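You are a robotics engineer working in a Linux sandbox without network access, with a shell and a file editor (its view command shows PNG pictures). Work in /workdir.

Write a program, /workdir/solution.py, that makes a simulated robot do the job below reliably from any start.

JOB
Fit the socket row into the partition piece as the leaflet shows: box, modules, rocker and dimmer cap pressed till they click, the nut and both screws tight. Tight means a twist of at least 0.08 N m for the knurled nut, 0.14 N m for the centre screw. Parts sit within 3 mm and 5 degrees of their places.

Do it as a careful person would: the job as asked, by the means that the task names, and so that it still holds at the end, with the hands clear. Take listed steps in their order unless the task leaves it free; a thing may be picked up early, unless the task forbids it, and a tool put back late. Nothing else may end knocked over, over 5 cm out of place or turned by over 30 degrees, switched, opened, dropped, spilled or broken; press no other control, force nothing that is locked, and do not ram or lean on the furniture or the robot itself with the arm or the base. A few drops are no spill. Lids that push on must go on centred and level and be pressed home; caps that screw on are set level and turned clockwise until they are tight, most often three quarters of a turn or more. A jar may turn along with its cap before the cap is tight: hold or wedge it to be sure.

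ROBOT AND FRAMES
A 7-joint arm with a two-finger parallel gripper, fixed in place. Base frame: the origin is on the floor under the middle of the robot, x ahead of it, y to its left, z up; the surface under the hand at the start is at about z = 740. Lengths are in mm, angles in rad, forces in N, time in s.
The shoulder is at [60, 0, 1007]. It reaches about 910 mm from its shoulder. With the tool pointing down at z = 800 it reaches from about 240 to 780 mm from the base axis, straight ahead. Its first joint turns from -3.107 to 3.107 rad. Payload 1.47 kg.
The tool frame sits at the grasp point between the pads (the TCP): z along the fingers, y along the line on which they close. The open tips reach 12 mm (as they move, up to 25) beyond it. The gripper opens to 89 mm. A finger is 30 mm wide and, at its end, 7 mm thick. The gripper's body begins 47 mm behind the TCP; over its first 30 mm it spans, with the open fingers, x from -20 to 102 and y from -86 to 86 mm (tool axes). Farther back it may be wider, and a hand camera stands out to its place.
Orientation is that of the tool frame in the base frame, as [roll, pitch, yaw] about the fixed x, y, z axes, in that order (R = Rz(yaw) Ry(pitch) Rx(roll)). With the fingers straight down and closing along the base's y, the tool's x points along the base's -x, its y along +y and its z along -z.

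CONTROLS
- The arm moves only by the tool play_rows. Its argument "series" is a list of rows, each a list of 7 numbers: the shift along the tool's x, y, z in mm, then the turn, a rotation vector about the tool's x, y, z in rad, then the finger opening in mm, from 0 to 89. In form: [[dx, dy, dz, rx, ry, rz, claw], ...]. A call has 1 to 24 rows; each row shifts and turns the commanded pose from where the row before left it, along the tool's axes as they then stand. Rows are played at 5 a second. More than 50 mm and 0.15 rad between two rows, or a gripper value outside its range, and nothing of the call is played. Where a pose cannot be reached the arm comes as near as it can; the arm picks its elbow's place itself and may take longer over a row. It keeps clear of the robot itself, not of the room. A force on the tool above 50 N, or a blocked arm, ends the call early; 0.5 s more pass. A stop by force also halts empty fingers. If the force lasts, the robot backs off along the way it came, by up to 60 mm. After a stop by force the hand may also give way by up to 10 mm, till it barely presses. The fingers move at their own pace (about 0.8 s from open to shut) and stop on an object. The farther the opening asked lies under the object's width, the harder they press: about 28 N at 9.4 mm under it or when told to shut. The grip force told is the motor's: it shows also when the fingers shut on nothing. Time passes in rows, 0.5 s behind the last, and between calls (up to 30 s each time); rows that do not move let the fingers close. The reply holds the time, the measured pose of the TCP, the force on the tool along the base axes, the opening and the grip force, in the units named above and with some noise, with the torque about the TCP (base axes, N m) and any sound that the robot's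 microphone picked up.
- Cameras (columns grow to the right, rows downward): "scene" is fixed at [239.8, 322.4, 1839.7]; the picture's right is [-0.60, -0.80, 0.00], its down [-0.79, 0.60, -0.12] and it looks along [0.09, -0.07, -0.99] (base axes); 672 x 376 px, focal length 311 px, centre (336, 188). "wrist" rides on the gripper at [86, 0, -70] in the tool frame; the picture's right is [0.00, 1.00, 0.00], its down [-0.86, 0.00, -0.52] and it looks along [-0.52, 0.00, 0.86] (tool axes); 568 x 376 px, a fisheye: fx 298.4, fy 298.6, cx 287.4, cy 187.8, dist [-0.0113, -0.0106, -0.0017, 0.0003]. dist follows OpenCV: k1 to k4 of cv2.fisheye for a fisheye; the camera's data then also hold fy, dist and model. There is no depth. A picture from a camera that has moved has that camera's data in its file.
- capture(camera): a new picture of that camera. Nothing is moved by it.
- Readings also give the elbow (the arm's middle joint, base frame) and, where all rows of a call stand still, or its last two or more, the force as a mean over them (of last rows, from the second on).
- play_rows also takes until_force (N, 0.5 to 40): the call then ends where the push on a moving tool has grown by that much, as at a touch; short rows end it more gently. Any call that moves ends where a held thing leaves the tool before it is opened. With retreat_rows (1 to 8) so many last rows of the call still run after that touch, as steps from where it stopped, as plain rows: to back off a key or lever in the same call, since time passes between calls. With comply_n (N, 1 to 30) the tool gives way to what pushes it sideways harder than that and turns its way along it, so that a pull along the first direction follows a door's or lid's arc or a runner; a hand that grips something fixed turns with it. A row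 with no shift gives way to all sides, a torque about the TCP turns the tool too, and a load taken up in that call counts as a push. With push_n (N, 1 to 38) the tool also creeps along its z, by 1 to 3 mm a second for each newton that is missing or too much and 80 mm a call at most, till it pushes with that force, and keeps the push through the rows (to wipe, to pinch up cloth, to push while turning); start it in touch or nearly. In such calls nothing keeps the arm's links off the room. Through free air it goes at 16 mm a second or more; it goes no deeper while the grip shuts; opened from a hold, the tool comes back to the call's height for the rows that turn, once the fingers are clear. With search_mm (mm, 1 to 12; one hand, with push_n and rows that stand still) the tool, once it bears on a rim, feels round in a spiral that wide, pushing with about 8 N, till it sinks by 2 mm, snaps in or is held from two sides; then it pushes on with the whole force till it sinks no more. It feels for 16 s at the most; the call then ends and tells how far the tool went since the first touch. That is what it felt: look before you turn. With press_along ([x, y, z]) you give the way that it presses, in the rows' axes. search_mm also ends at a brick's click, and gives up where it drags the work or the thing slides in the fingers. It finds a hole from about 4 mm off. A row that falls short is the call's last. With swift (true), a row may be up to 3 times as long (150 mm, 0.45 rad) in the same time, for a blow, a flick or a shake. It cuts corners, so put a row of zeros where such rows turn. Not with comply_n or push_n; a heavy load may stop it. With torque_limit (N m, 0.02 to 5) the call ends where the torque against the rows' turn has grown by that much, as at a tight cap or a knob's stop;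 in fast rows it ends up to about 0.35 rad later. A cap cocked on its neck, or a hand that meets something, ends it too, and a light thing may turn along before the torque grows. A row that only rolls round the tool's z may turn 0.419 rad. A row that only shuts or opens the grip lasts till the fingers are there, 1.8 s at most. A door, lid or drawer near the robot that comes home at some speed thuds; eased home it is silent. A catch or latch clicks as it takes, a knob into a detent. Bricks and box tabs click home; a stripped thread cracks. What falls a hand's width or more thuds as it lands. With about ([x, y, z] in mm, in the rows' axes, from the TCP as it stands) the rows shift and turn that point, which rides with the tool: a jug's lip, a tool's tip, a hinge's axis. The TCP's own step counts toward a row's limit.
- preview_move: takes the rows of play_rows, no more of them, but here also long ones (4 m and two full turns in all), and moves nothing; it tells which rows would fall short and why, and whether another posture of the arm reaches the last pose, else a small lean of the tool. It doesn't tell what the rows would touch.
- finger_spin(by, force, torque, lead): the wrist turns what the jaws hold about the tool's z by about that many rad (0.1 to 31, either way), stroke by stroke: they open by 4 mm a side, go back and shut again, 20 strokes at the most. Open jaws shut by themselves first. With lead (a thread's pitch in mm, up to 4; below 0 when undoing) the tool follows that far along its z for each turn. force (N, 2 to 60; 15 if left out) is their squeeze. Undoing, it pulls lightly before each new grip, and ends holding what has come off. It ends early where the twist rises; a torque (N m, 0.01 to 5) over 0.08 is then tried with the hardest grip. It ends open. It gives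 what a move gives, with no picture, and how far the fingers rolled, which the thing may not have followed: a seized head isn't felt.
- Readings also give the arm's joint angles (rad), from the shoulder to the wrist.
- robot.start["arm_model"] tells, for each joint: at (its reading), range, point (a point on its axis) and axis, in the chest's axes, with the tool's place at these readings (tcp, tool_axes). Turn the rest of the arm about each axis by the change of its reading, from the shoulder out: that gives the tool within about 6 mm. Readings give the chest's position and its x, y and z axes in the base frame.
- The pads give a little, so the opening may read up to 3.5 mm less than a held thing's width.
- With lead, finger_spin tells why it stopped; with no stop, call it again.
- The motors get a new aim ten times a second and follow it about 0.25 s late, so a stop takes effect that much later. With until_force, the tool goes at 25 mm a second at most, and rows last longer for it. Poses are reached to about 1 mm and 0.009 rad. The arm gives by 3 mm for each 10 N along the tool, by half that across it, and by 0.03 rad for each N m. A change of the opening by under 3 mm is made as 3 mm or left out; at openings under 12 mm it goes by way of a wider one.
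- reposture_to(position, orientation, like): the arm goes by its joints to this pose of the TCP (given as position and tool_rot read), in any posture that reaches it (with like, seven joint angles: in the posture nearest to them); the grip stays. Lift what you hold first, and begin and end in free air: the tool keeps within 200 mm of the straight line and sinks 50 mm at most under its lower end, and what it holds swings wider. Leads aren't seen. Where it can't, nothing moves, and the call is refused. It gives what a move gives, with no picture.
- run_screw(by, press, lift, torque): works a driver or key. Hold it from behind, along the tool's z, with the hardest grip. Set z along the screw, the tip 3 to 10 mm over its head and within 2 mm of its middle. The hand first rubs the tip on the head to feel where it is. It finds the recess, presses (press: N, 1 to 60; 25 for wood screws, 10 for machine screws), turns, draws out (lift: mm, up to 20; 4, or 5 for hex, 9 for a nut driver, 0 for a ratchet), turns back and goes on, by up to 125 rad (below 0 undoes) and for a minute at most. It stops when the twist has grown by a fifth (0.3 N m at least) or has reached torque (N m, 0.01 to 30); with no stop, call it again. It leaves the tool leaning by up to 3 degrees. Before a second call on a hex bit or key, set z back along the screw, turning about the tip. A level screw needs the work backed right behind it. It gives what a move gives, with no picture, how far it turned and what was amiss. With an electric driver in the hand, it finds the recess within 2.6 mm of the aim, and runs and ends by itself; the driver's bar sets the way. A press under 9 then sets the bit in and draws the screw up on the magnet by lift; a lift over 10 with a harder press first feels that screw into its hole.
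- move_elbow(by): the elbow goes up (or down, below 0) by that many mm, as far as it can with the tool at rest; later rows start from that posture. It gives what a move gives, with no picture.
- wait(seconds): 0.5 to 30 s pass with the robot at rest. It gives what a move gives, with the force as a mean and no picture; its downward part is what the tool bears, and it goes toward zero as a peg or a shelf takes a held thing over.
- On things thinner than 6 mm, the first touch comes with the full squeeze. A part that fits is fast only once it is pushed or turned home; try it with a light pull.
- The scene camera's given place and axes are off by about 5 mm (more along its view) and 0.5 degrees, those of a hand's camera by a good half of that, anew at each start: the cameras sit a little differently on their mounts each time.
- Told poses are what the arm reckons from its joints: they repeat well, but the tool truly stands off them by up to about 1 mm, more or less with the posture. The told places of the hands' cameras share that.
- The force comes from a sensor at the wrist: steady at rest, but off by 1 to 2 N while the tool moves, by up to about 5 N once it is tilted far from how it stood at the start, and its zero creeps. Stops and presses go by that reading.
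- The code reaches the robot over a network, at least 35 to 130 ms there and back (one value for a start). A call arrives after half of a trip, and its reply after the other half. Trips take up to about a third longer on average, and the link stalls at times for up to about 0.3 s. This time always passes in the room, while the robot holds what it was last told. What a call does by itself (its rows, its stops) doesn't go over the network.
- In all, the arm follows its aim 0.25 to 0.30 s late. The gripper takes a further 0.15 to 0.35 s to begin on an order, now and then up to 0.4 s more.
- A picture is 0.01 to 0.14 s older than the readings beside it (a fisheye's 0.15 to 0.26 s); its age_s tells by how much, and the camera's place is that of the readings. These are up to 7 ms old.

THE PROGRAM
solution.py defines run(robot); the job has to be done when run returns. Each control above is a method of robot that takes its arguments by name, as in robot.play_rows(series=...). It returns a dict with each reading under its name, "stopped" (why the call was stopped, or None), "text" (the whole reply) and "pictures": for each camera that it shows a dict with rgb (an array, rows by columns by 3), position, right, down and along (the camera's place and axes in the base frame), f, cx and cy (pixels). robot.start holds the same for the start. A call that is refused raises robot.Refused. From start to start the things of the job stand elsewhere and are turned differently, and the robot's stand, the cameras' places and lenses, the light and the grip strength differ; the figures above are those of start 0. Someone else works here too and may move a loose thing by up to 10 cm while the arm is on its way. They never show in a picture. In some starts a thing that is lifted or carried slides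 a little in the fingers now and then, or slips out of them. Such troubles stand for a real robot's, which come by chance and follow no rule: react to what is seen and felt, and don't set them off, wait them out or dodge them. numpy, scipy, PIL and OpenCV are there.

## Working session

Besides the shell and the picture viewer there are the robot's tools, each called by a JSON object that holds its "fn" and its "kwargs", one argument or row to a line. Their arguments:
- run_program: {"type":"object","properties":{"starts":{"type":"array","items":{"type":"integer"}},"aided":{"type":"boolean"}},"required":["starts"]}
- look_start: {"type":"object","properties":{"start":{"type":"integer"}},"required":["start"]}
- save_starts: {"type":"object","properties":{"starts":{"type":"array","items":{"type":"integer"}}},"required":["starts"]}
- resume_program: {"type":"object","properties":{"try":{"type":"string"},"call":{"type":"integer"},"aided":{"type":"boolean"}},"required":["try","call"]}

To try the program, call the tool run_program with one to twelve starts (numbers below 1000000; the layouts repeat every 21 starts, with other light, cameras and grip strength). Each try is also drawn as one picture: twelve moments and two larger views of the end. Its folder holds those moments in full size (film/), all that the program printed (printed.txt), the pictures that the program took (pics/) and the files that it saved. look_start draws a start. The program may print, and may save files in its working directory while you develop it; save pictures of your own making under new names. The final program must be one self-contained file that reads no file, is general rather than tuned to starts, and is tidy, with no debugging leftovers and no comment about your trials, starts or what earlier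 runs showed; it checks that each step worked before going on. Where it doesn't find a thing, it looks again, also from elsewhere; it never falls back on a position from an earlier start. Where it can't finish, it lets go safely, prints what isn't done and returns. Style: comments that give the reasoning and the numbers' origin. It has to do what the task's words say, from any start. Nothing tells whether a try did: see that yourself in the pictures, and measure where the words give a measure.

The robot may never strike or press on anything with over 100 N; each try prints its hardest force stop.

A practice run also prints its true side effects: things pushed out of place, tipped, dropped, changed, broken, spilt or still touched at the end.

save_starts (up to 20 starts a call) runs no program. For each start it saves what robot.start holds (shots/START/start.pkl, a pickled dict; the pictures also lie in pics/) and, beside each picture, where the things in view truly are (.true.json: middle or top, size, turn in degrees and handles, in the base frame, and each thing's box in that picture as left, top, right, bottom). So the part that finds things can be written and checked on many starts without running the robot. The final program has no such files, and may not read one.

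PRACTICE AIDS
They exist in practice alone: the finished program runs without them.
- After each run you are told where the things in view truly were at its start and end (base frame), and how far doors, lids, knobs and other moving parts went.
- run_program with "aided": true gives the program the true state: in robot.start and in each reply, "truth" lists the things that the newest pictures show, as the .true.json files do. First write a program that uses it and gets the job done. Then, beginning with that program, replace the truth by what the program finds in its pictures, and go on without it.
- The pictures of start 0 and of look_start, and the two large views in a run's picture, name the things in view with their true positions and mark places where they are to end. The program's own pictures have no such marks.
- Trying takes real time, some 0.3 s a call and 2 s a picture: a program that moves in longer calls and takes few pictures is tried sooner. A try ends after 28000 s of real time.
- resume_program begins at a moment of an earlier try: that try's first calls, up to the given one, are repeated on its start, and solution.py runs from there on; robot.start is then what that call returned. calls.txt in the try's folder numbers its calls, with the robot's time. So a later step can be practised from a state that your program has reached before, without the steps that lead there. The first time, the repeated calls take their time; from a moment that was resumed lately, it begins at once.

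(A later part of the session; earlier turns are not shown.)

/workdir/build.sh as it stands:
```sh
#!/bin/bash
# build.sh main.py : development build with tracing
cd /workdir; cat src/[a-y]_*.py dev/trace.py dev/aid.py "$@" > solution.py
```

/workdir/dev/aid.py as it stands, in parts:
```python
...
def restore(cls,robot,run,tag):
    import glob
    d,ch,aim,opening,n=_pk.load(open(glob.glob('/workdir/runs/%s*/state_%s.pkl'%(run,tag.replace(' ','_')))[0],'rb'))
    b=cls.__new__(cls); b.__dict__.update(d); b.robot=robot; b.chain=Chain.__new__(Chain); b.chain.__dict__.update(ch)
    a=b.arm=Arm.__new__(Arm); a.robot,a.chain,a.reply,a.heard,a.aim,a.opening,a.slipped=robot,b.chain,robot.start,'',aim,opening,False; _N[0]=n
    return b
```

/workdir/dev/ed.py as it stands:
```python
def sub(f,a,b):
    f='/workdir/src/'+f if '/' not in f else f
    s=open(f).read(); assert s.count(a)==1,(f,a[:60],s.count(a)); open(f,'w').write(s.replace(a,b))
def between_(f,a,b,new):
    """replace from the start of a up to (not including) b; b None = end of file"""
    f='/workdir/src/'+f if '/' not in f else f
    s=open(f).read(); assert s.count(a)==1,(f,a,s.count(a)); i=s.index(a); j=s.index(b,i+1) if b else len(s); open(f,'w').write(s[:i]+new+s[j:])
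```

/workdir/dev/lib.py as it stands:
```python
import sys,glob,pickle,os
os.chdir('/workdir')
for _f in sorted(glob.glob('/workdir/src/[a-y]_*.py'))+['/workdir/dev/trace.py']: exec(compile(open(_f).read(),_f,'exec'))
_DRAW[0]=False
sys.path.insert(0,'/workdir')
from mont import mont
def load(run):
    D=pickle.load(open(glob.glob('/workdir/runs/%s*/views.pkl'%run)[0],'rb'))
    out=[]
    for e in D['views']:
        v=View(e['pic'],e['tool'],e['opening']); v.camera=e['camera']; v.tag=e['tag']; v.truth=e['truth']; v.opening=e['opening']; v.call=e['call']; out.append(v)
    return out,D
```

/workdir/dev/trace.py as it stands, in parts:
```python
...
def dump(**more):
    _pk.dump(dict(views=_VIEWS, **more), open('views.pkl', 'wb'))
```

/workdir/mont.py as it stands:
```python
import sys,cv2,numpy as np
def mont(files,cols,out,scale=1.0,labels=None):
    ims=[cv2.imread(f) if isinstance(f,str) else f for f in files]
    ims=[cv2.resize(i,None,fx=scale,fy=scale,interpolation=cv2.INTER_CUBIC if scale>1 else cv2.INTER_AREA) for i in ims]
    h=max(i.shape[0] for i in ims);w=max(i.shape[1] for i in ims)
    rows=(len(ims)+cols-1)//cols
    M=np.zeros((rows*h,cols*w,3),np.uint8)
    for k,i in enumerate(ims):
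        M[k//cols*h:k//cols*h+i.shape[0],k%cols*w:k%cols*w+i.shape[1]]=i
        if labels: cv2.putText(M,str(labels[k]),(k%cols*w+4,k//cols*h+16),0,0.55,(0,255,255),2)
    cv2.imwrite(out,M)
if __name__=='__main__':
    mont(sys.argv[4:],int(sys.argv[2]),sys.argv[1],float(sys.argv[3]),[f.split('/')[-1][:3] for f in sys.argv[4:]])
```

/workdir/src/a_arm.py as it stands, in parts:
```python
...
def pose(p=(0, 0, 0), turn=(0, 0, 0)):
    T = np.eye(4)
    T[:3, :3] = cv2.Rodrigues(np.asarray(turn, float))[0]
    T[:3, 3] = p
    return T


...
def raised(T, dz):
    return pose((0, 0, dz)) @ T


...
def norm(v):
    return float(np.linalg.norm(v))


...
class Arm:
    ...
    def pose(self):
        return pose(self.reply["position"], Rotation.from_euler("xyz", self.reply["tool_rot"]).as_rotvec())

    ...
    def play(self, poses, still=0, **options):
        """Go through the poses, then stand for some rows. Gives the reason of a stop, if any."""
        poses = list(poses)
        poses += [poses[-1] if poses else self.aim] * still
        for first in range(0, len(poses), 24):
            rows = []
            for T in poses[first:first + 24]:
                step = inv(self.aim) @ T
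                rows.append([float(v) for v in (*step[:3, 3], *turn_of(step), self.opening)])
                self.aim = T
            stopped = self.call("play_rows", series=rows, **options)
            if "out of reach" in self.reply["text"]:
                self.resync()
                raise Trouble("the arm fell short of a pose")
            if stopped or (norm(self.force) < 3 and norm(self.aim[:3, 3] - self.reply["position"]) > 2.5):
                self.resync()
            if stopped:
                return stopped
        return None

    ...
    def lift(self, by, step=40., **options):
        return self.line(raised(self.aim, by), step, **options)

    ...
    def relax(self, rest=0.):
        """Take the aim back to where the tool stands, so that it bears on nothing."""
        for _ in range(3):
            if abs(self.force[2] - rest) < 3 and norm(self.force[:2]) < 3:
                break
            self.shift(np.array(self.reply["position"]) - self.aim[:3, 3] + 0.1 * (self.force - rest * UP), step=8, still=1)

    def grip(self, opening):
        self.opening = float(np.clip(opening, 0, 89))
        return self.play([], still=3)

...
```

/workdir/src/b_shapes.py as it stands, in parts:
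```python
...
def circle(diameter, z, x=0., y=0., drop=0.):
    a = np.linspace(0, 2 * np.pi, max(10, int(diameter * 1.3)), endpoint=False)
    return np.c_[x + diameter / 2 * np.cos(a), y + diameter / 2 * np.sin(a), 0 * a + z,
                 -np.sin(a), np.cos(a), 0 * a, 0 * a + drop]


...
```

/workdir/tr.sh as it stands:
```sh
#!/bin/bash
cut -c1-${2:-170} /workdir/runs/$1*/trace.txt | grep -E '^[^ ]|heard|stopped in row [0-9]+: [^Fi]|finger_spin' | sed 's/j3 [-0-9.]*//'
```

{"fn": "resume_program", "kwargs": {
  "try": "037_start22",
  "call": 326,
  "aided": true
}}

```text
start 22: the program ran to its end; ended at 528 s after 66 calls; force stops 0; side effects: none; picture: runs/040_start22/film.png
truly, at the start (base frame, mm): four-way frame middle [434.0, 228.0, 746.0], turned -9.0 degrees; socket cover middle [342.0, 369.0, 747.0], turned -72.0 degrees; data cover middle [620.0, 341.0, 747.0], turned -100.0 degrees; dimmer cover middle [489.0, 343.0, 744.0], turned -99.0 degrees; cavity box middle [341.0, -58.0, 765.0], turned -87.0 degrees; power module middle [457.0, -218.0, 759.0], turned -164.0 degrees; data module middle [349.0, -361.0, 759.0], turned -89.0 degrees; switch module middle [454.0, -336.0, 759.0], turned 72.0 degrees; dimmer module middle [335.0, -261.0, 770.0], turned -95.0 degrees; switch rocker middle [622.0, 113.0, 747.0], turned -2.0 degrees; knurled nut middle [638.0, -395.0, 744.0], turned 67.0 degrees; dimmer cap middle [503.0, -30.0, 751.0], turned -130.0 degrees; centre screw middle [289.0, -322.0, 744.0], turned 101.0 degrees; centre screw middle [575.0, -358.0, 744.0], turned 142.0 degrees; electric cross screwdriver middle [595.0, 429.0, 899.0], turned 0.0 degrees; way bar (green end pushed in: it drives in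; red: o middle [595.0, 424.0, 848.0], slid to 5.0 (shut -5.0, open 5.0)
truly, at the end (base frame, mm): four-way frame middle [495.0, -10.0, 809.0], turned -90.0 degrees; socket cover middle [495.0, 96.0, 817.0], turned -90.0 degrees; data cover middle [495.0, 25.0, 817.0], turned 90.0 degrees; dimmer cover middle [489.0, 343.0, 744.0], turned -99.0 degrees; switch module middle [495.0, -45.0, 797.0], turned 90.0 degrees; dimmer module middle [495.0, -116.0, 808.0], turned -90.0 degrees; switch rocker middle [622.0, 113.0, 747.0], turned -2.0 degrees; knurled nut middle [638.0, -395.0, 744.0], turned 67.0 degrees; dimmer cap middle [366.0, 150.0, 751.0], turned -130.0 degrees; centre screw middle [495.0, 25.0, 819.0], turned 88.0 degrees; socket row leaflet middle [805.0, 26.0, 873.0], turned -81.0 degrees; electric cross screwdriver middle [595.0, 429.0, 899.0], turned 0.0 degrees; tool block middle [595.0, 430.0, 775.0], turned 0.0 degrees; cross screwdriver middle [399.0, 443.0, 755.0], turned 0.0 degrees
truly, parts that move: way bar (green end pushed in: it drives in; red: o slides from -5 (shut) to 5 (open) mm: 5 at the start, 5 to 5 on the way, 5 at the end
up [495.1, 44.2, 852.8] [-0.5 -0.4 -2. ] 9.0 [([495.0, 26.0, 831.0], 1)]
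landed [495.5, 40.7, 849.9] [-0.5 -0.9 -1.2] 9.0 [([495.0, 23.0, 828.0], 1)]
drag0 [495.1, 40.5, 849.0] [-1.4 -2.4  3.8] 9.0 [([495.0, 23.0, 827.0], 1)]
drag1 [495.1, 41.2, 849.1] [-1.4 -4.   4.3] 9.0 [([495.0, 24.0, 827.0], 1)]
drag2 [495.1, 41.3, 849.1] [-1.3 -3.9  4.7] 9.0 [([495.0, 24.0, 827.0], 1)]
drag3 [495.4, 42.7, 849.0] [-1.6 -4.4  5.6] 9.0 [([495.0, 25.0, 826.0], 1)]
drag4 [495.6, 43.4, 849.2] [-1.5 -4.2  4.8] 9.0 [([495.0, 26.0, 827.0], 1)]
drag5 [495.4, 45.7, 848.3] [-0.9 -2.7  2.4] 9.0 [([495.0, 28.0, 826.0], 2)]
drag6 [495.4, 46.1, 848.1] [-0.5 -3.7  2.4] 9.0 [([495.0, 28.0, 826.0], 4)]
drag7 [495.3, 45.9, 848.2] [-0.5 -4.2  2.4] 9.0 [([495.0, 28.0, 826.0], 4)]
drag8 [495.2, 46.7, 848.2] [-0.9 -5.1  2.5] 9.0 [([495.0, 28.0, 826.0], 6)]
down [495.2, 47.5, 843.2] [ 0.2 -4.5  1.3] 9.4 [([495.0, 28.0, 822.0], 18)]
back0 [494.9, 47.7, 844.1] [-0.2 -0.4 -1.9] 9.4 [([495.0, 28.0, 822.0], 18)]
back1 [495.1, 46.6, 844.3] [-0.3 -0.4 -1.9] 9.4 [([495.0, 27.0, 822.0], 18)]
back2 [494.9, 46.1, 844.3] [-0.4  1.2 -2.1] 9.4 [([494.0, 27.0, 822.0], 18)]
back3 [495.5, 45.6, 844.5] [-0.6  1.3 -0.7] 9.4 [([495.0, 26.0, 823.0], 18)]
back4 [495.4, 45.4, 844.5] [ 0.2  2.1 -1.8] 9.4 [([495.0, 26.0, 823.0], 18)]
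back5 [495.3, 45.3, 844.6] [ 0.7  3.5 -1.8] 9.4 [([495.0, 26.0, 823.0], 18)]
back6 [495.4, 45.3, 844.6] [-1.3  3.9 -1.2] 9.4 [([495.0, 26.0, 823.0], 18)]
mid [495.0, 46.5, 845.5] [-0.4 -0.4 -1.9] 9.4 [([495.0, 27.0, 824.0], 18)]
None
open [495.0, 46.6, 845.5] [-0.3 -0.4 -1.9] 17.9 [([495.0, 25.0, 819.0], 0)]
```

```bash
cd /workdir/dev; cat > c26.py <<'E'
from lib import *
V,D=load('040_start22'); V2,_=load('039_start22')
ims=[];lab=[]
for v in [V[0],V[1],V[7],V[11],V2[0],V2[1]]:
    im=v.data['rgb'][200:320,228:348,::-1]; ims.append(cv2.resize(im,None,fx=3,fy=3,interpolation=cv2.INTER_CUBIC)); lab.append(v.tag)
mont(ims,3,'v/a.png',1.0,lab)
cv2.imwrite('v/b.png',V[0].data['rgb'][...,::-1])
E
python3 c26.py
```

```text
(no output)
```

View /workdir/v/a.png

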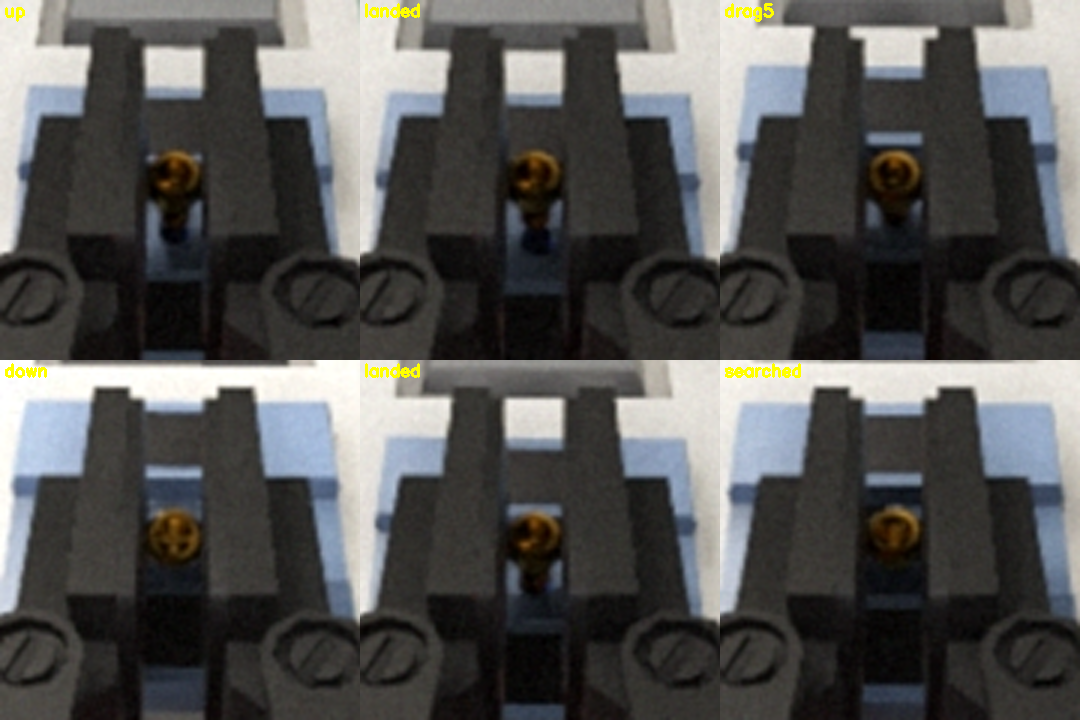

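View /workdir/v/b.png

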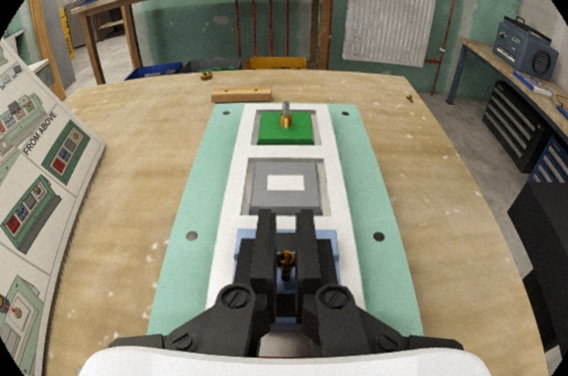

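```bash
cd /workdir
cat > dev/t9.py <<'E'
def tr(robot,arm,tag):
    r=robot.capture(camera='wrist')
    o=[(t['centre'],t['tilt']) for t in r['truth'] if ('centre screw' in t['name']) and t['centre'][2]>790]
    print(tag,arm.reply['position'],arm.force,arm.width,o)
def peck(self,T,floor,inside):
    arm=self.arm; centre,best,count=T,floor,0
    for k in range(50):
        r=0.45*np.sqrt(count); aim=pose((r*np.cos(2.4*count),r*np.sin(2.4*count),0))@centre
        if r>(2.1 if best>floor-1.5 else 1.): count=0; continue
        up=pose((0,0,T[2,3]+best+2.2-arm.aim[2,3]))@arm.aim
        arm.play([up,up,raised(aim,best+2.2),raised(aim,best+2.2),raised(aim,best),raised(aim,best-1.2),raised(aim,best-2.4)],still=2)
        h=arm.pose[2,3]-T[2,3]
        print(k,count,'h %.1f'%h,arm.reply['position'],arm.force)
        count+=1
        if h<inside: return True
        if h<best-1.2 or (k and h<low-0.4):
            centre,count=pose((*(arm.pose-T)[:2,3],0))@T,0
        low=h if k==0 else min(low,h)
        best=min(best,h+0.7)
    return False
def run(robot):
  try:
    b=restore(Job,robot,'037_start22','the data cover'); a=b.arm; a.aim=a.pose; a.opening=0.
    T=raised(a.pose,-7.886)
    print(peck(b,T,7.886,1.))
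    tr(robot,a,'in'); a.relax(-1.8)
    for i in range(3):
        a.lift(1,still=2); tr(robot,a,'pull')
    a.relax(-1.8); tr(robot,a,'mid')
    print(a.grip(18.4))
    tr(robot,a,'open')
  finally: dump()
E
./build.sh dev/t9.py
```

```text
(no output)
```

{"fn": "resume_program", "kwargs": {
  "try": "037_start22",
  "call": 326,
  "aided": true
}}

```text
start 22: the program ran to its end; ended at 604 s after 59 calls; force stops 0; side effects: none; picture: runs/041_start22/film.png
truly, at the start (base frame, mm): four-way frame middle [434.0, 228.0, 746.0], turned -9.0 degrees; socket cover middle [342.0, 369.0, 747.0], turned -72.0 degrees; data cover middle [620.0, 341.0, 747.0], turned -100.0 degrees; dimmer cover middle [489.0, 343.0, 744.0], turned -99.0 degrees; cavity box middle [341.0, -58.0, 765.0], turned -87.0 degrees; power module middle [457.0, -218.0, 759.0], turned -164.0 degrees; data module middle [349.0, -361.0, 759.0], turned -89.0 degrees; switch module middle [454.0, -336.0, 759.0], turned 72.0 degrees; dimmer module middle [335.0, -261.0, 770.0], turned -95.0 degrees; switch rocker middle [622.0, 113.0, 747.0], turned -2.0 degrees; knurled nut middle [638.0, -395.0, 744.0], turned 67.0 degrees; dimmer cap middle [503.0, -30.0, 751.0], turned -130.0 degrees; centre screw middle [289.0, -322.0, 744.0], turned 101.0 degrees; centre screw middle [575.0, -358.0, 744.0], turned 142.0 degrees; electric cross screwdriver middle [595.0, 429.0, 899.0], turned 0.0 degrees; way bar (green end pushed in: it drives in; red: o middle [595.0, 424.0, 848.0], slid to 5.0 (shut -5.0, open 5.0)
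truly, at the end (base frame, mm): four-way frame middle [495.0, -10.0, 809.0], turned -90.0 degrees; socket cover middle [495.0, 96.0, 817.0], turned -90.0 degrees; data cover middle [495.0, 25.0, 817.0], turned 90.0 degrees; dimmer cover middle [489.0, 343.0, 744.0], turned -99.0 degrees; data module middle [495.0, 25.0, 797.0], turned -90.0 degrees; switch module middle [495.0, -45.0, 797.0], turned 90.0 degrees; dimmer module middle [495.0, -117.0, 808.0], turned -90.0 degrees; switch rocker middle [622.0, 113.0, 747.0], turned -2.0 degrees; knurled nut middle [638.0, -395.0, 744.0], turned 67.0 degrees; dimmer cap middle [366.0, 150.0, 751.0], turned -130.0 degrees; centre screw middle [289.0, -322.0, 744.0], turned 101.0 degrees; centre screw middle [485.0, 30.0, 823.0], turned -156.0 degrees; socket row leaflet middle [805.0, 26.0, 873.0], turned -81.0 degrees; electric cross screwdriver middle [595.0, 429.0, 899.0], turned 0.0 degrees; tool block middle [595.0, 430.0, 775.0], turned 0.0 degrees; cross screwdriver middle [399.0, 443.0, 755.0], turned 0.0 degrees
truly, parts that move: way bar (green end pushed in: it drives in; red: o slides from -5 (shut) to 5 (open) mm: 5 at the start, 5 to 5 on the way, 5 at the end
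1  0.1  2.2]
7 5 h 6.5 [495.9, 45.1, 848.5] [-1.6 -0.2  2.8]
8 6 h 6.4 [495.0, 46.6, 848.4] [-0.6 -0.3  2.6]
9 7 h 6.4 [494.6, 44.5, 848.4] [-1.8 -0.1  3.7]
10 8 h 6.5 [496.0, 46.0, 848.5] [-1.4 -0.4  1.5]
11 9 h 6.5 [493.6, 46.3, 848.5] [-1.6 -0.2  3.5]
12 10 h 6.5 [495.4, 44.6, 848.5] [-2.  -0.2  3.4]
13 11 h 6.4 [494.9, 47.3, 848.4] [-1.4 -0.4  2.7]
14 12 h 6.4 [493.7, 44.7, 848.4] [-1.9 -0.2  3.9]
15 13 h 6.5 [496.1, 45.4, 848.5] [-1.3 -0.1  2.1]
16 14 h 6.5 [493.5, 47.1, 848.5] [-1.8 -0.3  3.4]
17 15 h 7.0 [494.6, 42.9, 849.0] [-2.  -1.1  3.7]
18 16 h 6.4 [496.3, 46.8, 848.4] [-1.2 -0.2  1.9]
19 17 h 6.5 [492.9, 45.9, 848.5] [-1.4  0.1  2.5]
20 18 h 6.5 [496.2, 44.5, 848.5] [-1.6  0.2  2.8]
21 19 h 6.2 [494.5, 47.1, 848.2] [-1.6 -0.1  3.1]
22 20 h 6.5 [493.7, 44.6, 848.5] [0.8 0.8 3. ]
23 21 h 6.4 [496.7, 45.2, 848.4] [-0.8 -0.1  1.9]
25 0 h 6.3 [494.4, 45.6, 848.3] [-1.6 -0.1  3.1]
26 1 h 6.3 [494.5, 45.7, 848.3] [-1.9  0.   2.8]
27 2 h 6.4 [494.2, 44.8, 848.4] [-2.2 -0.2  3.8]
28 3 h 6.6 [495.1, 46.2, 848.6] [-1.8 -0.1  2.5]
29 4 h 6.2 [493.4, 45.5, 848.2] [-1.6 -0.1  3.4]
30 5 h 6.3 [495.9, 44.8, 848.3] [-1.7 -0.1  3. ]
31 6 h 6.3 [494.4, 46.8, 848.3] [-1.4 -0.3  2.8]
32 7 h 6.4 [494.2, 44.8, 848.4] [-1.5  0.2  3. ]
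33 8 h 6.5 [495.4, 45.9, 848.5] [-1.5 -0.2  3.2]
34 9 h 6.3 [493.5, 46.1, 848.3] [-1.4 -0.1  3.2]
35 10 h 6.4 [495.4, 44.5, 848.4] [-1.6  0.5  2.8]
36 11 h 6.3 [494.6, 46.9, 848.3] [-1.6 -0.2  3.2]
37 12 h 6.2 [493.2, 45.0, 848.2] [-1.8 -0.1  3.7]
38 13 h 6.1 [496.2, 45.4, 848.1] [-1.6 -0.3  3.1]
39 14 h 6.4 [493.4, 47.1, 848.4] [-1.5 -0.1  3.1]
40 15 h 6.5 [494.2, 44.5, 848.5] [-1.5  1.3  3.9]
41 16 h 6.3 [495.9, 46.5, 848.3] [-1.7 -0.3  3. ]
42 17 h 6.4 [492.5, 45.1, 848.4] [-1.7 -0.2  3.6]
43 18 h 6.4 [496.3, 44.4, 848.4] [-1.4  0.9  3.6]
44 19 h 6.5 [494.4, 47.9, 848.5] [-1.6 -0.3  3. ]
45 20 h 6.9 [493.5, 43.2, 848.9] [-1.  -1.4  3.3]
46 21 h 6.2 [496.7, 45.6, 848.2] [-1.8 -0.2  3. ]
48 0 h 6.2 [494.5, 45.3, 848.2] [-1.4 -0.3  3.1]
49 1 h 6.2 [494.3, 45.2, 848.2] [-1.6 -0.3  3. ]
False
in [494.3, 45.2, 848.2] [-1.6 -0.3  3. ] 9.0 [([494.0, 27.0, 826.0], 1)]
pull [493.8, 45.2, 849.5] [-0.3 -0.4 -2.2] 9.0 [([493.0, 27.0, 828.0], 1)]
pull [493.8, 45.3, 850.6] [-0.4 -0.6 -2.4] 9.0 [([493.0, 27.0, 828.0], 1)]
pull [494.0, 45.1, 851.5] [-0.5 -0.5 -2.3] 9.0 [([493.0, 27.0, 829.0], 1)]
mid [494.0, 45.1, 851.5] [-0.5 -0.5 -2.3] 9.0 [([493.0, 27.0, 829.0], 1)]
None
open [493.9, 45.1, 851.5] [-0.5 -0.6 -2.3] 17.9 [([485.0, 30.0, 823.0], 76)]
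```

```bash
cd /workdir; head -8 runs/041_start22/printed.txt; cat > dev/t9.py <<'E'
def run(robot):
  try:
    b=restore(Job,robot,'037_start22','the data cover'); a=b.arm; a.aim=a.pose; a.opening=0.
    T=a.pose.copy(); out=open('scan.txt','w')
    pts=[(495,y) for y in (49,47,45,41,40,39,38)]+[(x,43.2) for x in (490,491.5,493,500,498.5,497)]+[(x,41) for x in (491,493,497,499)]+[(495,42),(495,44.4),(495,42.6),(495,43.8),(495,43.2),(495.5,43.2),(494.5,43.2),(495.3,43.5),(494.7,42.9)]
    for x,y in pts:
        up=a.aim.copy(); up[2,3]=852; o=up.copy(); o[:2,3]=x,y
        a.play([up,up,o,o,raised(o,-2),raised(o,-3),raised(o,-4),raised(o,-5)],still=2)
        print(x,y,a.reply['position'],a.force,file=out,flush=True)
        if a.pose[2,3]<847.6: break
  finally: dump()
E
./build.sh dev/t9.py
```

```text
0 0 h 7.2 [495.2, 43.8, 849.2] [-1.6 -1.3  2.6]
1 1 h 6.5 [494.9, 45.3, 848.5] [-0.9  0.7  1.1]
2 0 h 6.4 [495.1, 45.3, 848.4] [-1.2 -0.3  1.1]
3 1 h 6.4 [494.8, 45.5, 848.4] [-1.9  0.   3.6]
4 2 h 6.6 [494.5, 44.8, 848.6] [-1.7  0.   3.4]
5 3 h 6.5 [495.2, 46.3, 848.5] [-1.5 -0.1  2.8]
6 4 h 6.4 [493.8, 45.7, 848.4] [-1.1  0.1  2.2]
7 5 h 6.5 [495.9, 45.1, 848.5] [-1.6 -0.2  2.8]
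```

{"fn": "resume_program", "kwargs": {
  "try": "037_start22",
  "call": 326
}}

```text
start 22: the program ran to its end; ended at 550 s after 26 calls; force stops 0; side effects: sk screw1 is still touched; picture: runs/042_start22/film.png
truly, at the start (base frame, mm): four-way frame middle [434.0, 228.0, 746.0], turned -9.0 degrees; socket cover middle [342.0, 369.0, 747.0], turned -72.0 degrees; data cover middle [620.0, 341.0, 747.0], turned -100.0 degrees; dimmer cover middle [489.0, 343.0, 744.0], turned -99.0 degrees; cavity box middle [341.0, -58.0, 765.0], turned -87.0 degrees; power module middle [457.0, -218.0, 759.0], turned -164.0 degrees; data module middle [349.0, -361.0, 759.0], turned -89.0 degrees; switch module middle [454.0, -336.0, 759.0], turned 72.0 degrees; dimmer module middle [335.0, -261.0, 770.0], turned -95.0 degrees; switch rocker middle [622.0, 113.0, 747.0], turned -2.0 degrees; knurled nut middle [638.0, -395.0, 744.0], turned 67.0 degrees; dimmer cap middle [503.0, -30.0, 751.0], turned -130.0 degrees; centre screw middle [289.0, -322.0, 744.0], turned 101.0 degrees; centre screw middle [575.0, -358.0, 744.0], turned 142.0 degrees; electric cross screwdriver middle [595.0, 429.0, 899.0], turned 0.0 degrees; way bar (green end pushed in: it drives in; red: o middle [595.0, 424.0, 848.0], slid to 5.0 (shut -5.0, open 5.0)
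truly, at the end (base frame, mm): four-way frame middle [495.0, -10.0, 809.0], turned -90.0 degrees; socket cover middle [495.0, 96.0, 817.0], turned -90.0 degrees; data cover middle [495.0, 25.0, 817.0], turned 90.0 degrees; dimmer cover middle [489.0, 343.0, 744.0], turned -99.0 degrees; switch module middle [495.0, -45.0, 797.0], turned 90.0 degrees; dimmer module middle [495.0, -116.0, 808.0], turned -90.0 degrees; switch rocker middle [622.0, 113.0, 747.0], turned -2.0 degrees; knurled nut middle [638.0, -395.0, 744.0], turned 67.0 degrees; dimmer cap middle [366.0, 150.0, 751.0], turned -130.0 degrees; centre screw middle [494.0, 28.0, 826.0], turned 89.0 degrees; socket row leaflet middle [805.0, 26.0, 873.0], turned -81.0 degrees; electric cross screwdriver middle [595.0, 429.0, 899.0], turned 0.0 degrees; tool block middle [595.0, 430.0, 775.0], turned 0.0 degrees; cross screwdriver middle [399.0, 443.0, 755.0], turned 0.0 degrees
truly, parts that move: way bar (green end pushed in: it drives in; red: o slides from -5 (shut) to 5 (open) mm: 5 at the start, 5 to 5 on the way, 5 at the end
```

```bash
cd /workdir; cat runs/042*/scan.txt
```

```text
495 49 [495.0, 49.1, 848.4] [-0.9  0.   1. ]
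495 47 [495.1, 47.6, 848.4] [-1.  -0.1  0.8]
495 45 [494.5, 45.7, 848.6] [-1.1 -0.2  0.8]
495 41 [494.7, 41.1, 849.3] [-1.9 -1.   2.5]
495 40 [495.1, 39.8, 849.3] [-1.9 -2.3  2.7]
495 39 [495.3, 38.8, 849.6] [-1.4 -1.6  1.8]
495 38 [494.9, 39.0, 848.6] [-1.9 -1.7  9.4]
490 43.2 [489.4, 43.9, 848.7] [-4.1 -2.2 10.1]
491.5 43.2 [491.3, 44.8, 848.3] [-3.3  0.1  9.2]
493 43.2 [492.5, 44.8, 848.2] [-3.4 -0.1  9.2]
500 43.2 [499.7, 44.8, 848.4] [-2.6 -0.3  6. ]
498.5 43.2 [497.7, 45.0, 848.4] [-2.4 -0.2  5.7]
497 43.2 [496.4, 44.7, 848.2] [-2.6 -0.3  6.3]
491 41 [491.1, 42.5, 848.8] [-3.1 -0.2 11.5]
493 41 [492.7, 42.2, 848.6] [-3.2 -0.8  7. ]
497 41 [496.6, 41.6, 848.1] [-2.3 -2.9  7.2]
499 41 [497.9, 41.9, 848.6] [-3.9 -2.3  7.4]
495 42 [494.5, 43.2, 847.8] [-3.7 -3.3  6.8]
495 44.4 [494.6, 46.3, 848.1] [-2.3 -0.1  5.8]
495 42.6 [494.2, 45.0, 848.5] [-2.7  0.   6.4]
495 43.8 [494.4, 46.2, 848.2] [-2.5 -0.1  5.8]
495 43.2 [494.3, 45.3, 848.3] [-2.5 -0.7  5.7]
495.5 43.2 [494.5, 45.4, 848.3] [-2.5  0.   5.9]
494.5 43.2 [494.4, 45.9, 848.3] [-2.4  0.1  5.5]
495.3 43.5 [494.4, 46.0, 848.3] [-2.6  0.1  5.5]
494.7 42.9 [494.4, 45.7, 848.3] [-2.4  0.1  5.6]
```

```bash
cd /workdir; python3 - <<'E'
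import sys; sys.path.insert(0,'dev')
from ed import *
sub('a_arm.py','''(norm(self.force) < 3 and norm(self.aim[:3, 3] - self.reply["position"]) > 2.5)''','''(norm(self.force) < 3 and norm(self.aim[:3, 3] - self.reply["position"]) > 4.5)''')
E
cat > dev/t9.py <<'E'
def run(robot):
  try:
    b=restore(Job,robot,'037_start22','the data cover'); a=b.arm; a.aim=a.pose; a.opening=0.
    T=a.pose.copy(); out=open('scan.txt','w'); a.resync=lambda:None
    for n in range(110):
        r=0.3*np.sqrt(n); x,y=495.1+r*np.cos(2.4*n),43.2+r*np.sin(2.4*n)
        up=a.aim.copy(); up[2,3]=851.5; o=up.copy(); o[:2,3]=x,y
        a.play([up,up,o,o,raised(o,-2),raised(o,-3),raised(o,-4),raised(o,-5)],still=2)
        print(x,y,*a.reply['position'],*a.force,*a.reply['moment'],file=out,flush=True)
  finally: dump()
E
./build.sh dev/t9.py
```

```text
(no output)
```

{"fn": "resume_program", "kwargs": {
  "try": "037_start22",
  "call": 326
}}

```text
start 22: the program ran to its end; ended at 768 s after 110 calls; force stops 0; side effects: sk screw1 is still touched; picture: runs/043_start22/film.png
truly, at the start (base frame, mm): four-way frame middle [434.0, 228.0, 746.0], turned -9.0 degrees; socket cover middle [342.0, 369.0, 747.0], turned -72.0 degrees; data cover middle [620.0, 341.0, 747.0], turned -100.0 degrees; dimmer cover middle [489.0, 343.0, 744.0], turned -99.0 degrees; cavity box middle [341.0, -58.0, 765.0], turned -87.0 degrees; power module middle [457.0, -218.0, 759.0], turned -164.0 degrees; data module middle [349.0, -361.0, 759.0], turned -89.0 degrees; switch module middle [454.0, -336.0, 759.0], turned 72.0 degrees; dimmer module middle [335.0, -261.0, 770.0], turned -95.0 degrees; switch rocker middle [622.0, 113.0, 747.0], turned -2.0 degrees; knurled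 nut middle [638.0, -395.0, 744.0], turned 67.0 degrees; dimmer cap middle [503.0, -30.0, 751.0], turned -130.0 degrees; centre screw middle [289.0, -322.0, 744.0], turned 101.0 degrees; centre screw middle [575.0, -358.0, 744.0], turned 142.0 degrees; electric cross screwdriver middle [595.0, 429.0, 899.0], turned 0.0 degrees; way bar (green end pushed in: it drives in; red: o middle [595.0, 424.0, 848.0], slid to 5.0 (shut -5.0, open 5.0)
truly, at the end (base frame, mm): four-way frame middle [495.0, -10.0, 809.0], turned -90.0 degrees; socket cover middle [495.0, 96.0, 817.0], turned -90.0 degrees; data cover middle [495.0, 25.0, 817.0], turned 90.0 degrees; dimmer cover middle [489.0, 343.0, 744.0], turned -99.0 degrees; switch module middle [495.0, -45.0, 797.0], turned 90.0 degrees; dimmer module middle [495.0, -116.0, 808.0], turned -90.0 degrees; switch rocker middle [622.0, 113.0, 747.0], turned -2.0 degrees; knurled nut middle [638.0, -395.0, 744.0], turned 67.0 degrees; dimmer cap middle [366.0, 150.0, 751.0], turned -130.0 degrees; centre screw middle [493.0, 32.0, 827.0], turned 90.0 degrees; socket row leaflet middle [805.0, 26.0, 873.0], turned -81.0 degrees; electric cross screwdriver middle [595.0, 429.0, 899.0], turned 0.0 degrees; tool block middle [595.0, 430.0, 775.0], turned 0.0 degrees; cross screwdriver middle [399.0, 443.0, 755.0], turned 0.0 degrees
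truly, parts that move: way bar (green end pushed in: it drives in; red: o slides from -5 (shut) to 5 (open) mm: 5 at the start, 5 to 5 on the way, 5 at the end
```

```bash
cd /workdir; python3 - <<'E'
import numpy as np,cv2,glob
A=np.loadtxt(glob.glob('runs/043*/scan.txt')[0])
im=np.full((800,800,3),255,np.uint8)
for i,r in enumerate(A):
    p=(int(400+(r[2]-495.1)*100),int(400-(r[3]-43.2)*100)); h=r[4]-849
    c=cv2.applyColorMap(np.uint8([[np.clip((h+2.5)/3*255,0,255)]]),cv2.COLORMAP_JET)[0,0].tolist()
    cv2.circle(im,p,9,c,-1); cv2.putText(im,'%.1f'%h,(p[0]+8,p[1]),0,0.4,(0,0,0),1)
cv2.drawMarker(im,(400,400),(0,0,0)); cv2.imwrite('v/a.png',im)
np.set_printoptions(precision=2,suppress=True,linewidth=150); print(A[:12]); print((A[:,2:4]-A[:,:2]).mean(0),(A[:,2:4]-A[:,:2]).std(0))
E
```

```text
[[495.1   43.2  495.3   42.7  849.    -2.6   -2.3    3.9    0.18  -0.02   0.22]
 [494.88  43.4  495.2   43.3  849.    -2.1   -1.2    3.2    0.15  -0.03   0.17]
 [495.14  42.78 495.7   42.8  849.    -1.9   -1.3    3.     0.13  -0.04   0.17]
 [495.42  43.61 495.7   43.7  848.8   -2.4   -1.4    3.8    0.22  -0.02   0.18]
 [494.51  43.1  495.    43.4  849.    -2.    -1.4    3.     0.14  -0.03   0.17]
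 [495.67  42.84 496.1   42.7  849.    -2.    -2.4    3.6    0.17  -0.05   0.17]
 [494.91  43.91 494.9   44.   849.    -1.2   -2.6    3.2    0.11  -0.06   0.05]
 [494.73  42.5  495.    42.5  849.2   -2.4   -2.3    3.2    0.13  -0.01   0.19]
 [495.9   43.49 495.8   44.8  848.6   -0.9    0.9    1.3   -0.23  -0.01   0.05]
 [494.27  43.54 494.2   44.9  848.4   -1.2   -0.3    1.3   -0.22   0.01   0.06]
 [495.5   42.34 495.5   42.8  849.    -1.6   -1.     3.2    0.18  -0.03   0.12]
 [495.4   44.15 495.3   45.6  848.3   -1.2   -0.5    1.    -0.33   0.02   0.04]]
[-0.03  5.23] [0.31 2.94]
```

View /workdir/v/a.png

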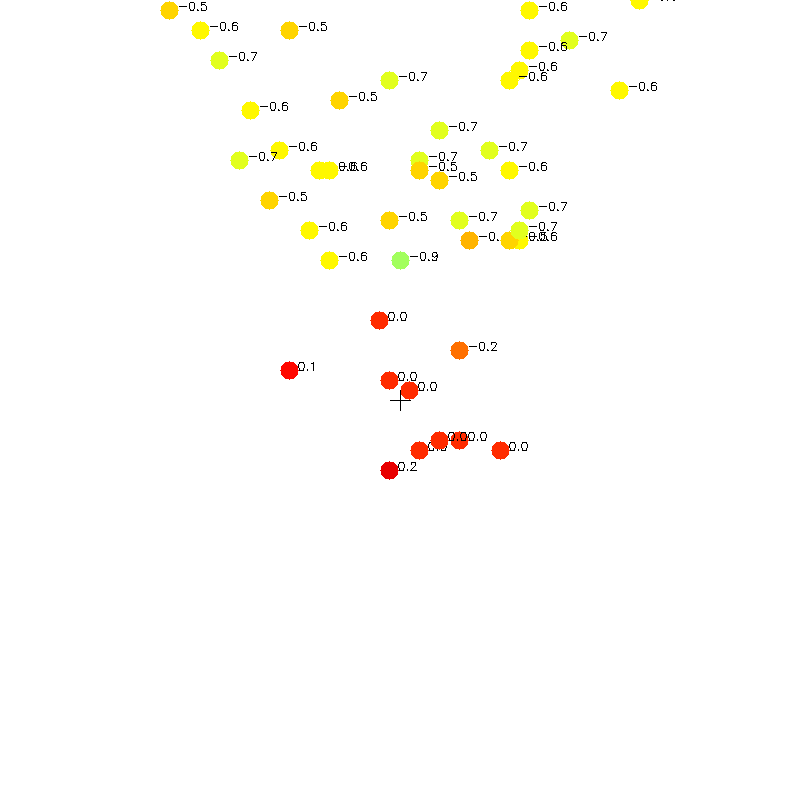

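```bash
cd /workdir; python3 - <<'E'
import numpy as np,glob
A=np.loadtxt(glob.glob('runs/043*/scan.txt')[0])
np.set_printoptions(precision=1,suppress=True,linewidth=150); print((A[:,3]-A[:,1])); print(A[:,7])
E
sed -n 8,11p runs/043*/trace.txt | cut -c1-250; grep -c "commanded" runs/043*/trace.txt; sed -n 335,338p runs/043*/calls.txt
```

```text
[-0.5 -0.1  0.   0.1  0.3 -0.1  0.1  0.   1.3  1.4  0.5  1.5  0.8  1.8  1.4  2.6  1.5  1.9  2.5  1.9  2.4  2.3  2.1  3.2  2.   3.   2.5  2.9  3.3
  2.8  3.   3.1  3.2  3.5  3.2  3.9  4.   4.1  4.1  4.3  4.5  3.9  4.4  4.4  4.2  4.8  4.6  4.6  5.2  5.1  5.3  4.9  5.1  5.3  5.8  5.4  5.7  4.9
  5.8  5.5  6.   5.3  5.9  6.2  6.2  6.   5.3  6.6  6.5  6.1  7.   6.5  7.1  7.4  5.8  7.2  7.5  7.1  7.6  6.3  7.8  7.4  6.4  7.8  7.8  8.2  7.9
  9.   8.6  8.8  7.4  8.9  7.2  8.8  9.2  6.9  9.5  9.   8.7  9.4 10.1  9.4  9.4  9.8  9.5 10.6  9.8 10.  10.8 10.3]
[ 3.9  3.2  3.   3.8  3.   3.6  3.2  3.2  1.3  1.3  3.2  1.   3.5  1.6  1.2  1.1  0.9  1.1  0.9  1.   1.5  1.1  0.9  0.5  0.7  1.   1.   0.9  0.5
  0.8  1.   0.7  0.8  0.6  0.1  0.3  0.7  0.5  0.7  0.8  0.2  1.   0.4  0.7  0.6 -0.2 -0.4  0.4  0.4  0.5  0.7  0.7  0.3  0.4 -1.3  0.3  0.3 -1.1
 -0.4  0.1 -1.4 -1.   0.6 -1.8 -0.8 -1.1 -0.4 -1.7 -1.1 -1.9 -1.8 -0.9 -1.9 -2.  -1.3 -1.4 -1.8 -1.1 -1.6 -1.5 -1.3 -1.9 -0.7 -2.1 -1.8 -2.  -2.
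 10.1 -1.8 -1.9 -0.7 -2.  -0.6 -2.  -1.8 -0.1 -1.8 -2.  -1.6 -1.9  7.3 -1.8 -1.8  7.8 -1.8  7.9 -1.9 -1.9  8.1 -2. ]
  #319 rows10  t 503.6 [495.0, 42.5, 849.2] F [-2.4, -2.3, 3.2] w 9.0 28.1 j3 0.01 
  #320 rows10  t 506.2 [495.8, 44.8, 848.6] F [-0.9, 0.9, 1.3] w 9.0 28.3 j3 0.00 
  #321 rows10  t 508.7 [494.2, 44.9, 848.4] F [-1.2, -0.3, 1.3] w 9.0 28.1 j3 0.00 
  #322 rows10  t 511.3 [495.5, 42.8, 849.0] F [-1.6, -1.0, 3.2] w 9.0 28.2 j3 0.00 
0
335 506.2 s play_rows
336 508.7 s play_rows
337 511.3 s play_rows
338 513.9 s play_rows
```

```bash
cd /workdir; grep -n "driver down\|TROUBLE\|in hand\|^grip driver" runs/037_start22/trace.txt | tail -22 | cut -c1-120; n=$(grep -n "driver down" runs/037_start22/trace.txt | sed -n 2p | cut -d: -f1); sed -n "$((n-8)),$((n+8))p" runs/037_start22/trace.txt | cut -c1-200 | sed 's/stops so far.*N//'
```

```text
469:in hand [ 0.06 -0.51 29.08] [  -0.37   -0.08 -179.88]
474:in hand [ 0.04  0.81 29.2 ] [  -0.49   -0.03 -179.79]
482:in hand [ 0.46  0.71 29.34] [  -0.4     0.   -179.84]
544:grip driver heading 270.0 lean 6.000000000000026 opening 58 False
560:in hand [-12.02  -1.32 197.75] [  5.18  -4.57 -89.72]
623:TROUBLE the bit finds no recess
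630:in hand [-12.08  -2.07 197.77] [  5.41  -4.54 -89.75]
633:driver down -1.0438022348338336
636:grip driver heading 270.0 lean 6.000000000000026 opening 58 False
652:in hand [-12.77   0.06 197.98] [  4.43  -4.9  -90.45]
718:TROUBLE the bit finds no recess
731:in hand [-10.21   0.6  198.24] [  4.    -4.41 -90.38]
734:driver down 62.94034527473025
737:driver down 62.740345274730316
740:driver down 62.840345274730225
743:driver down 62.840345274730225
746:driver down 63.04034527473027
749:driver down 62.840345274730225
752:driver down 62.840345274730225
753:TROUBLE in recover the driver does not go into its block
755:TROUBLE in recover a pose is out of reach
757:TROUBLE in recover a pose is out of reach
   fit 69 ['driver'] [596.33 429.82 829.74] [-0.54 -0.15 89.87] share 0.75 n 128 miss 0.19
   fit 70 ['driver'] [598.41 429.99 829.05] [-1.11 -0.79 89.64] share 0.77 n 128 miss 0.11
   fit 71 ['driver'] [592.91 429.35 825.63] [ 0.17  0.8  89.76] share 0.63 n 128 miss 0.22
   fit 72 ['driver'] [596.17 429.91 819.66] [-0.51 -0.14 89.65] share 0.69 n 128 miss 0.18
   fit 73 ['driver'] [597.54 430.22 816.08] [-0.73 -0.57 89.83] share 0.62 n 128 miss 0.19
in hand [-10.21   0.6  198.24] [  4.    -4.41 -90.38]
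  #492 rows1 {'until_force': 4} t 770.8 [585.9, 431.0, 1010.8] F [-0.4, -0.9, -3.4] w 42.1 24.9 j3 0.07 
  #493 rows19 {'until_force': 4} t 772.3 [585.6, 430.6, 1002.4] F [-0.4, -1.0, -2.3] w 42.1 25.1 j3 0.01  | stopped in row 5: FORCE
driver down 62.94034527473025
  #494 rows1 {'until_force': 4} t 773.3 [589.2, 431.3, 1011.0] F [-0.4, -0.9, -3.6] w 42.1 25.6 j3 0.01 
  #495 rows19 {'until_force': 4} t 774.9 [588.7, 431.1, 1002.2] F [-0.3, -1.0, -2.1] w 42.1 24.7 j3 0.01  | stopped in row 5: FORCE
driver down 62.740345274730316
  #496 rows1 {'until_force': 4} t 775.8 [587.4, 433.5, 1011.0] F [-0.5, -1.0, -3.5] w 42.1 25.0 j3 0.01 
  #497 rows19 {'until_force': 4} t 777.4 [587.9, 433.3, 1002.3] F [-0.4, -1.2, -2.2] w 42.1 25.6 j3 0.01  | stopped in row 5: FORCE
driver down 62.840345274730225
  #498 rows1 {'until_force': 4} t 778.3 [584.1, 434.1, 1011.3] F [-0.2, -0.7, -3.6] w 42.1 25.1 j3 0.01 
  #499 rows19 {'until_force': 4} t 779.9 [583.5, 433.7, 1002.3] F [-0.4, -1.1, -2.3] w 42.1 25.0 j3 0.01  | stopped in row 5: FORCE
```

```bash
cd /workdir; n=$(grep -n "^grip rocker" runs/037_start23/trace.txt | head -1 | cut -d: -f1); sed -n "$((n+12)),$((n+52))p" runs/037_start23/trace.txt | cut -c1-190 | sed 's/stops so far[^N]*N//; s/j3 [-0-9.]*//'; echo; grep -B7 -m1 "passed its limit" runs/037_start30/trace.txt | cut -c1-190
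```

```text
  #455 rows4  t 736.8 [634.0, 6.4, 858.1] F [-0.6, 0.0, -0.1] w 54.8 27.5  
  #456 rows1  t 737.6 [634.5, 6.4, 858.4] F [-0.8, -0.4, 0.3] w 54.8 27.6  
  #457 capture 82 rocker
   fit 82 ['rocker'] [634.5    5.62 829.19] [-0.19 -0.14 17.63] share 0.91 n 44 miss 0.14
in hand [-0.29  0.64 29.21] [-0.   -0.    0.19]
  #458 reposture_to  t 740.5 [496.4, -46.2, 894.5] F [-0.9, 0.0, 0.1] w 54.8 27.9  
  #459 rows1  t 741.4 [496.8, -46.0, 894.5] F [-0.5, -0.1, 0.2] w 54.8 27.8  
  #460 capture 83 rocker
   fit 83 ['rocker'] [496.29 -43.91 865.17] [  0.01  -0.31 -90.1 ] share 0.73 n 45 miss 0.16
   fit 84 ['rocker'] [497.25 -44.12 864.37] [  2.37   2.06 -90.01] share 0.70 n 43 miss 0.26
   fit 85 ['rocker'] [497.06 -44.32 859.43] [  0.19  -0.12 -90.1 ] share 0.28 n 43 miss 0.40
   fit 86 ['rocker'] [496.2  -47.46 855.6 ] [  0.83   0.56 -90.26] share 0.47 n 51 miss 0.15
   fit 87 ['rocker'] [496.2  -46.64 853.36] [ -0.04  -0.31 -90.26] share 0.45 n 58 miss 0.18
in hand [-2.09  0.61 29.32] [-0.    0.19  0.2 ]
   fit 88 ['partition'] [497.01 -10.8  740.28] [  0.01   0.   -90.2 ] share 0.99 n 100 miss 0.10
  #461 rows2 {'until_force': 8} t 743.9 [497.5, -48.1, 853.5] F [-0.7, -0.2, 0.2] w 54.8 27.6  
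  #462 rows9 {'until_force': 5} t 746.0 [498.1, -48.3, 843.2] F [-1.1, 0.3, 1.3] w 54.8 27.7  stopped in row 8: FORCE
landed 3.608569417927015 [35.86  0.94 73.57]
  #463 rows2 {'push_n': 10, 'press_along': [0.003483181404169591, 0.00017542377377152804, 0.9999939183184092], 'search_mm': 4} t 756.8 [492.0, -55.6, 843.5] F [-1.9, -3.9, 9.3] w 54.8 28.2 j
searched 3.9085694179269694 [42.96 -5.02 73.88]
  #464 rows2  t 757.9 [490.3, -54.3, 844.0] F [-0.3, -0.3, 1.4] w 54.8 27.8  
  #465 rows1  t 758.7 [490.4, -54.0, 844.9] F [-0.5, -0.2, 0.2] w 54.8 27.2  
  #466 rows7 {'until_force': 5} t 760.2 [493.5, -52.1, 843.5] F [-0.8, -0.2, 0.9] w 54.8 27.5  stopped in row 5: FORCE
landed 3.9085694179269694 [39.45 -3.53 73.88]
  #467 rows2 {'push_n': 10, 'press_along': [0.003483181404169905, 0.0001754237737718442, 0.9999939183184092], 'search_mm': 4} t 777.4 [490.2, -50.6, 843.6] F [-2.8, -4.2, 11.4] w 54.8 27.2 j
searched 4.008569417926992 [38.18 -6.76 73.97]
  #468 rows2  t 778.6 [487.9, -48.1, 845.4] F [-0.5, -0.2, 0.1] w 54.8 27.9  
  #469 rows1  t 779.5 [488.0, -48.2, 846.5] F [-0.7, -0.3, 0.1] w 54.8 27.3  
  #470 rows8 {'until_force': 5} t 781.3 [493.9, -48.2, 843.0] F [-0.3, 0.4, 2.8] w 54.8 27.8  stopped in row 7: FORCE
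landed 3.4085694179269694 [35.6  -3.28 73.38]
  #471 rows1  t 782.1 [493.0, -48.2, 842.9] F [0.5, -0.5, 2.9] w 54.8 28.0  
  #472 capture 84 rocker
   fit 89 ['rocker'] [493.81 -45.31 813.99] [  0.19   0.1  -89.94] share 0.71 n 45 miss 0.14
   fit 90 ['rocker'] [493.74 -45.92 814.37] [  0.47   0.39 -89.84] share 0.77 n 44 miss 0.10
   fit 91 ['rocker'] [492.19 -48.3  809.41] [  0.96   0.9  -89.88] share 0.50 n 44 miss 0.18
   fit 92 ['rocker'] [492.4  -47.38 805.03] [  0.5    0.35 -89.62] share 0.39 n 46 miss 0.57
   fit 93 ['rocker'] [492.94 -46.02 798.27] [ -0.01  -0.22 -89.5 ] share 0.44 n 72 miss 0.06
in hand [-2.83 -0.79 28.91] [-0.04 -0.07  0.55]
  #473 rows3  t 783.6 [493.5, -48.2, 842.7] F [-1.2, 0.7, 11.4] w 54.8 27.8  
  #474 rows3  t 784.8 [493.8, -48.4, 842.4] F [-4.9, -0.1, 19.9] w 54.8 27.7  
  #475 rows3  t 786.0 [494.0, -48.5, 842.3] F [-8.0, 0.0, 30.3] w 54.8 27.9  

rake first screw [ 0.38 70.    0.  ] 39.99999999999999
  #81 reposture_to  t 161.0 [445.3, -106.7, 1119.0] F [-0.1, 0.0, 0.0] w 48.0 0.0 j3 0.00 
  #82 reposture_to  t 162.8 [491.6, -119.5, 848.2] F [-0.4, 0.1, 0.1] w 48.0 0.1 j3 0.01 
  #83 rows3  t 164.8 [491.3, -119.5, 848.4] F [-0.3, 0.1, 0.0] w 0.0 22.8 j3 0.01 
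  #84 rows19 {'until_force': 4} t 169.3 [491.8, -176.6, 779.9] F [-0.3, 0.2, 0.1] w 0.0 22.9 j3 -0.09 
  #85 rows10 {'until_force': 3} t 172.0 [492.0, -187.6, 768.5] F [-0.5, 0.3, 0.7] w 0.0 22.7 j3 -0.10 stopped in row 10: FORCE
  #86 rows1  t 172.8 [492.0, -186.8, 767.7] F [-1.5, 0.6, 4.3] w 0.0 22.9 j3 -0.10 
  #87 rows14 {'until_force': 12} t 174.6 [491.5, -168.7, 769.4] F [-1.1, -0.1, 4.0] w 9.6 0.0 j3 -0.08 stops so far: 1, the hardest at 50 N | stopped in row 6: the force on the tool passed i
```

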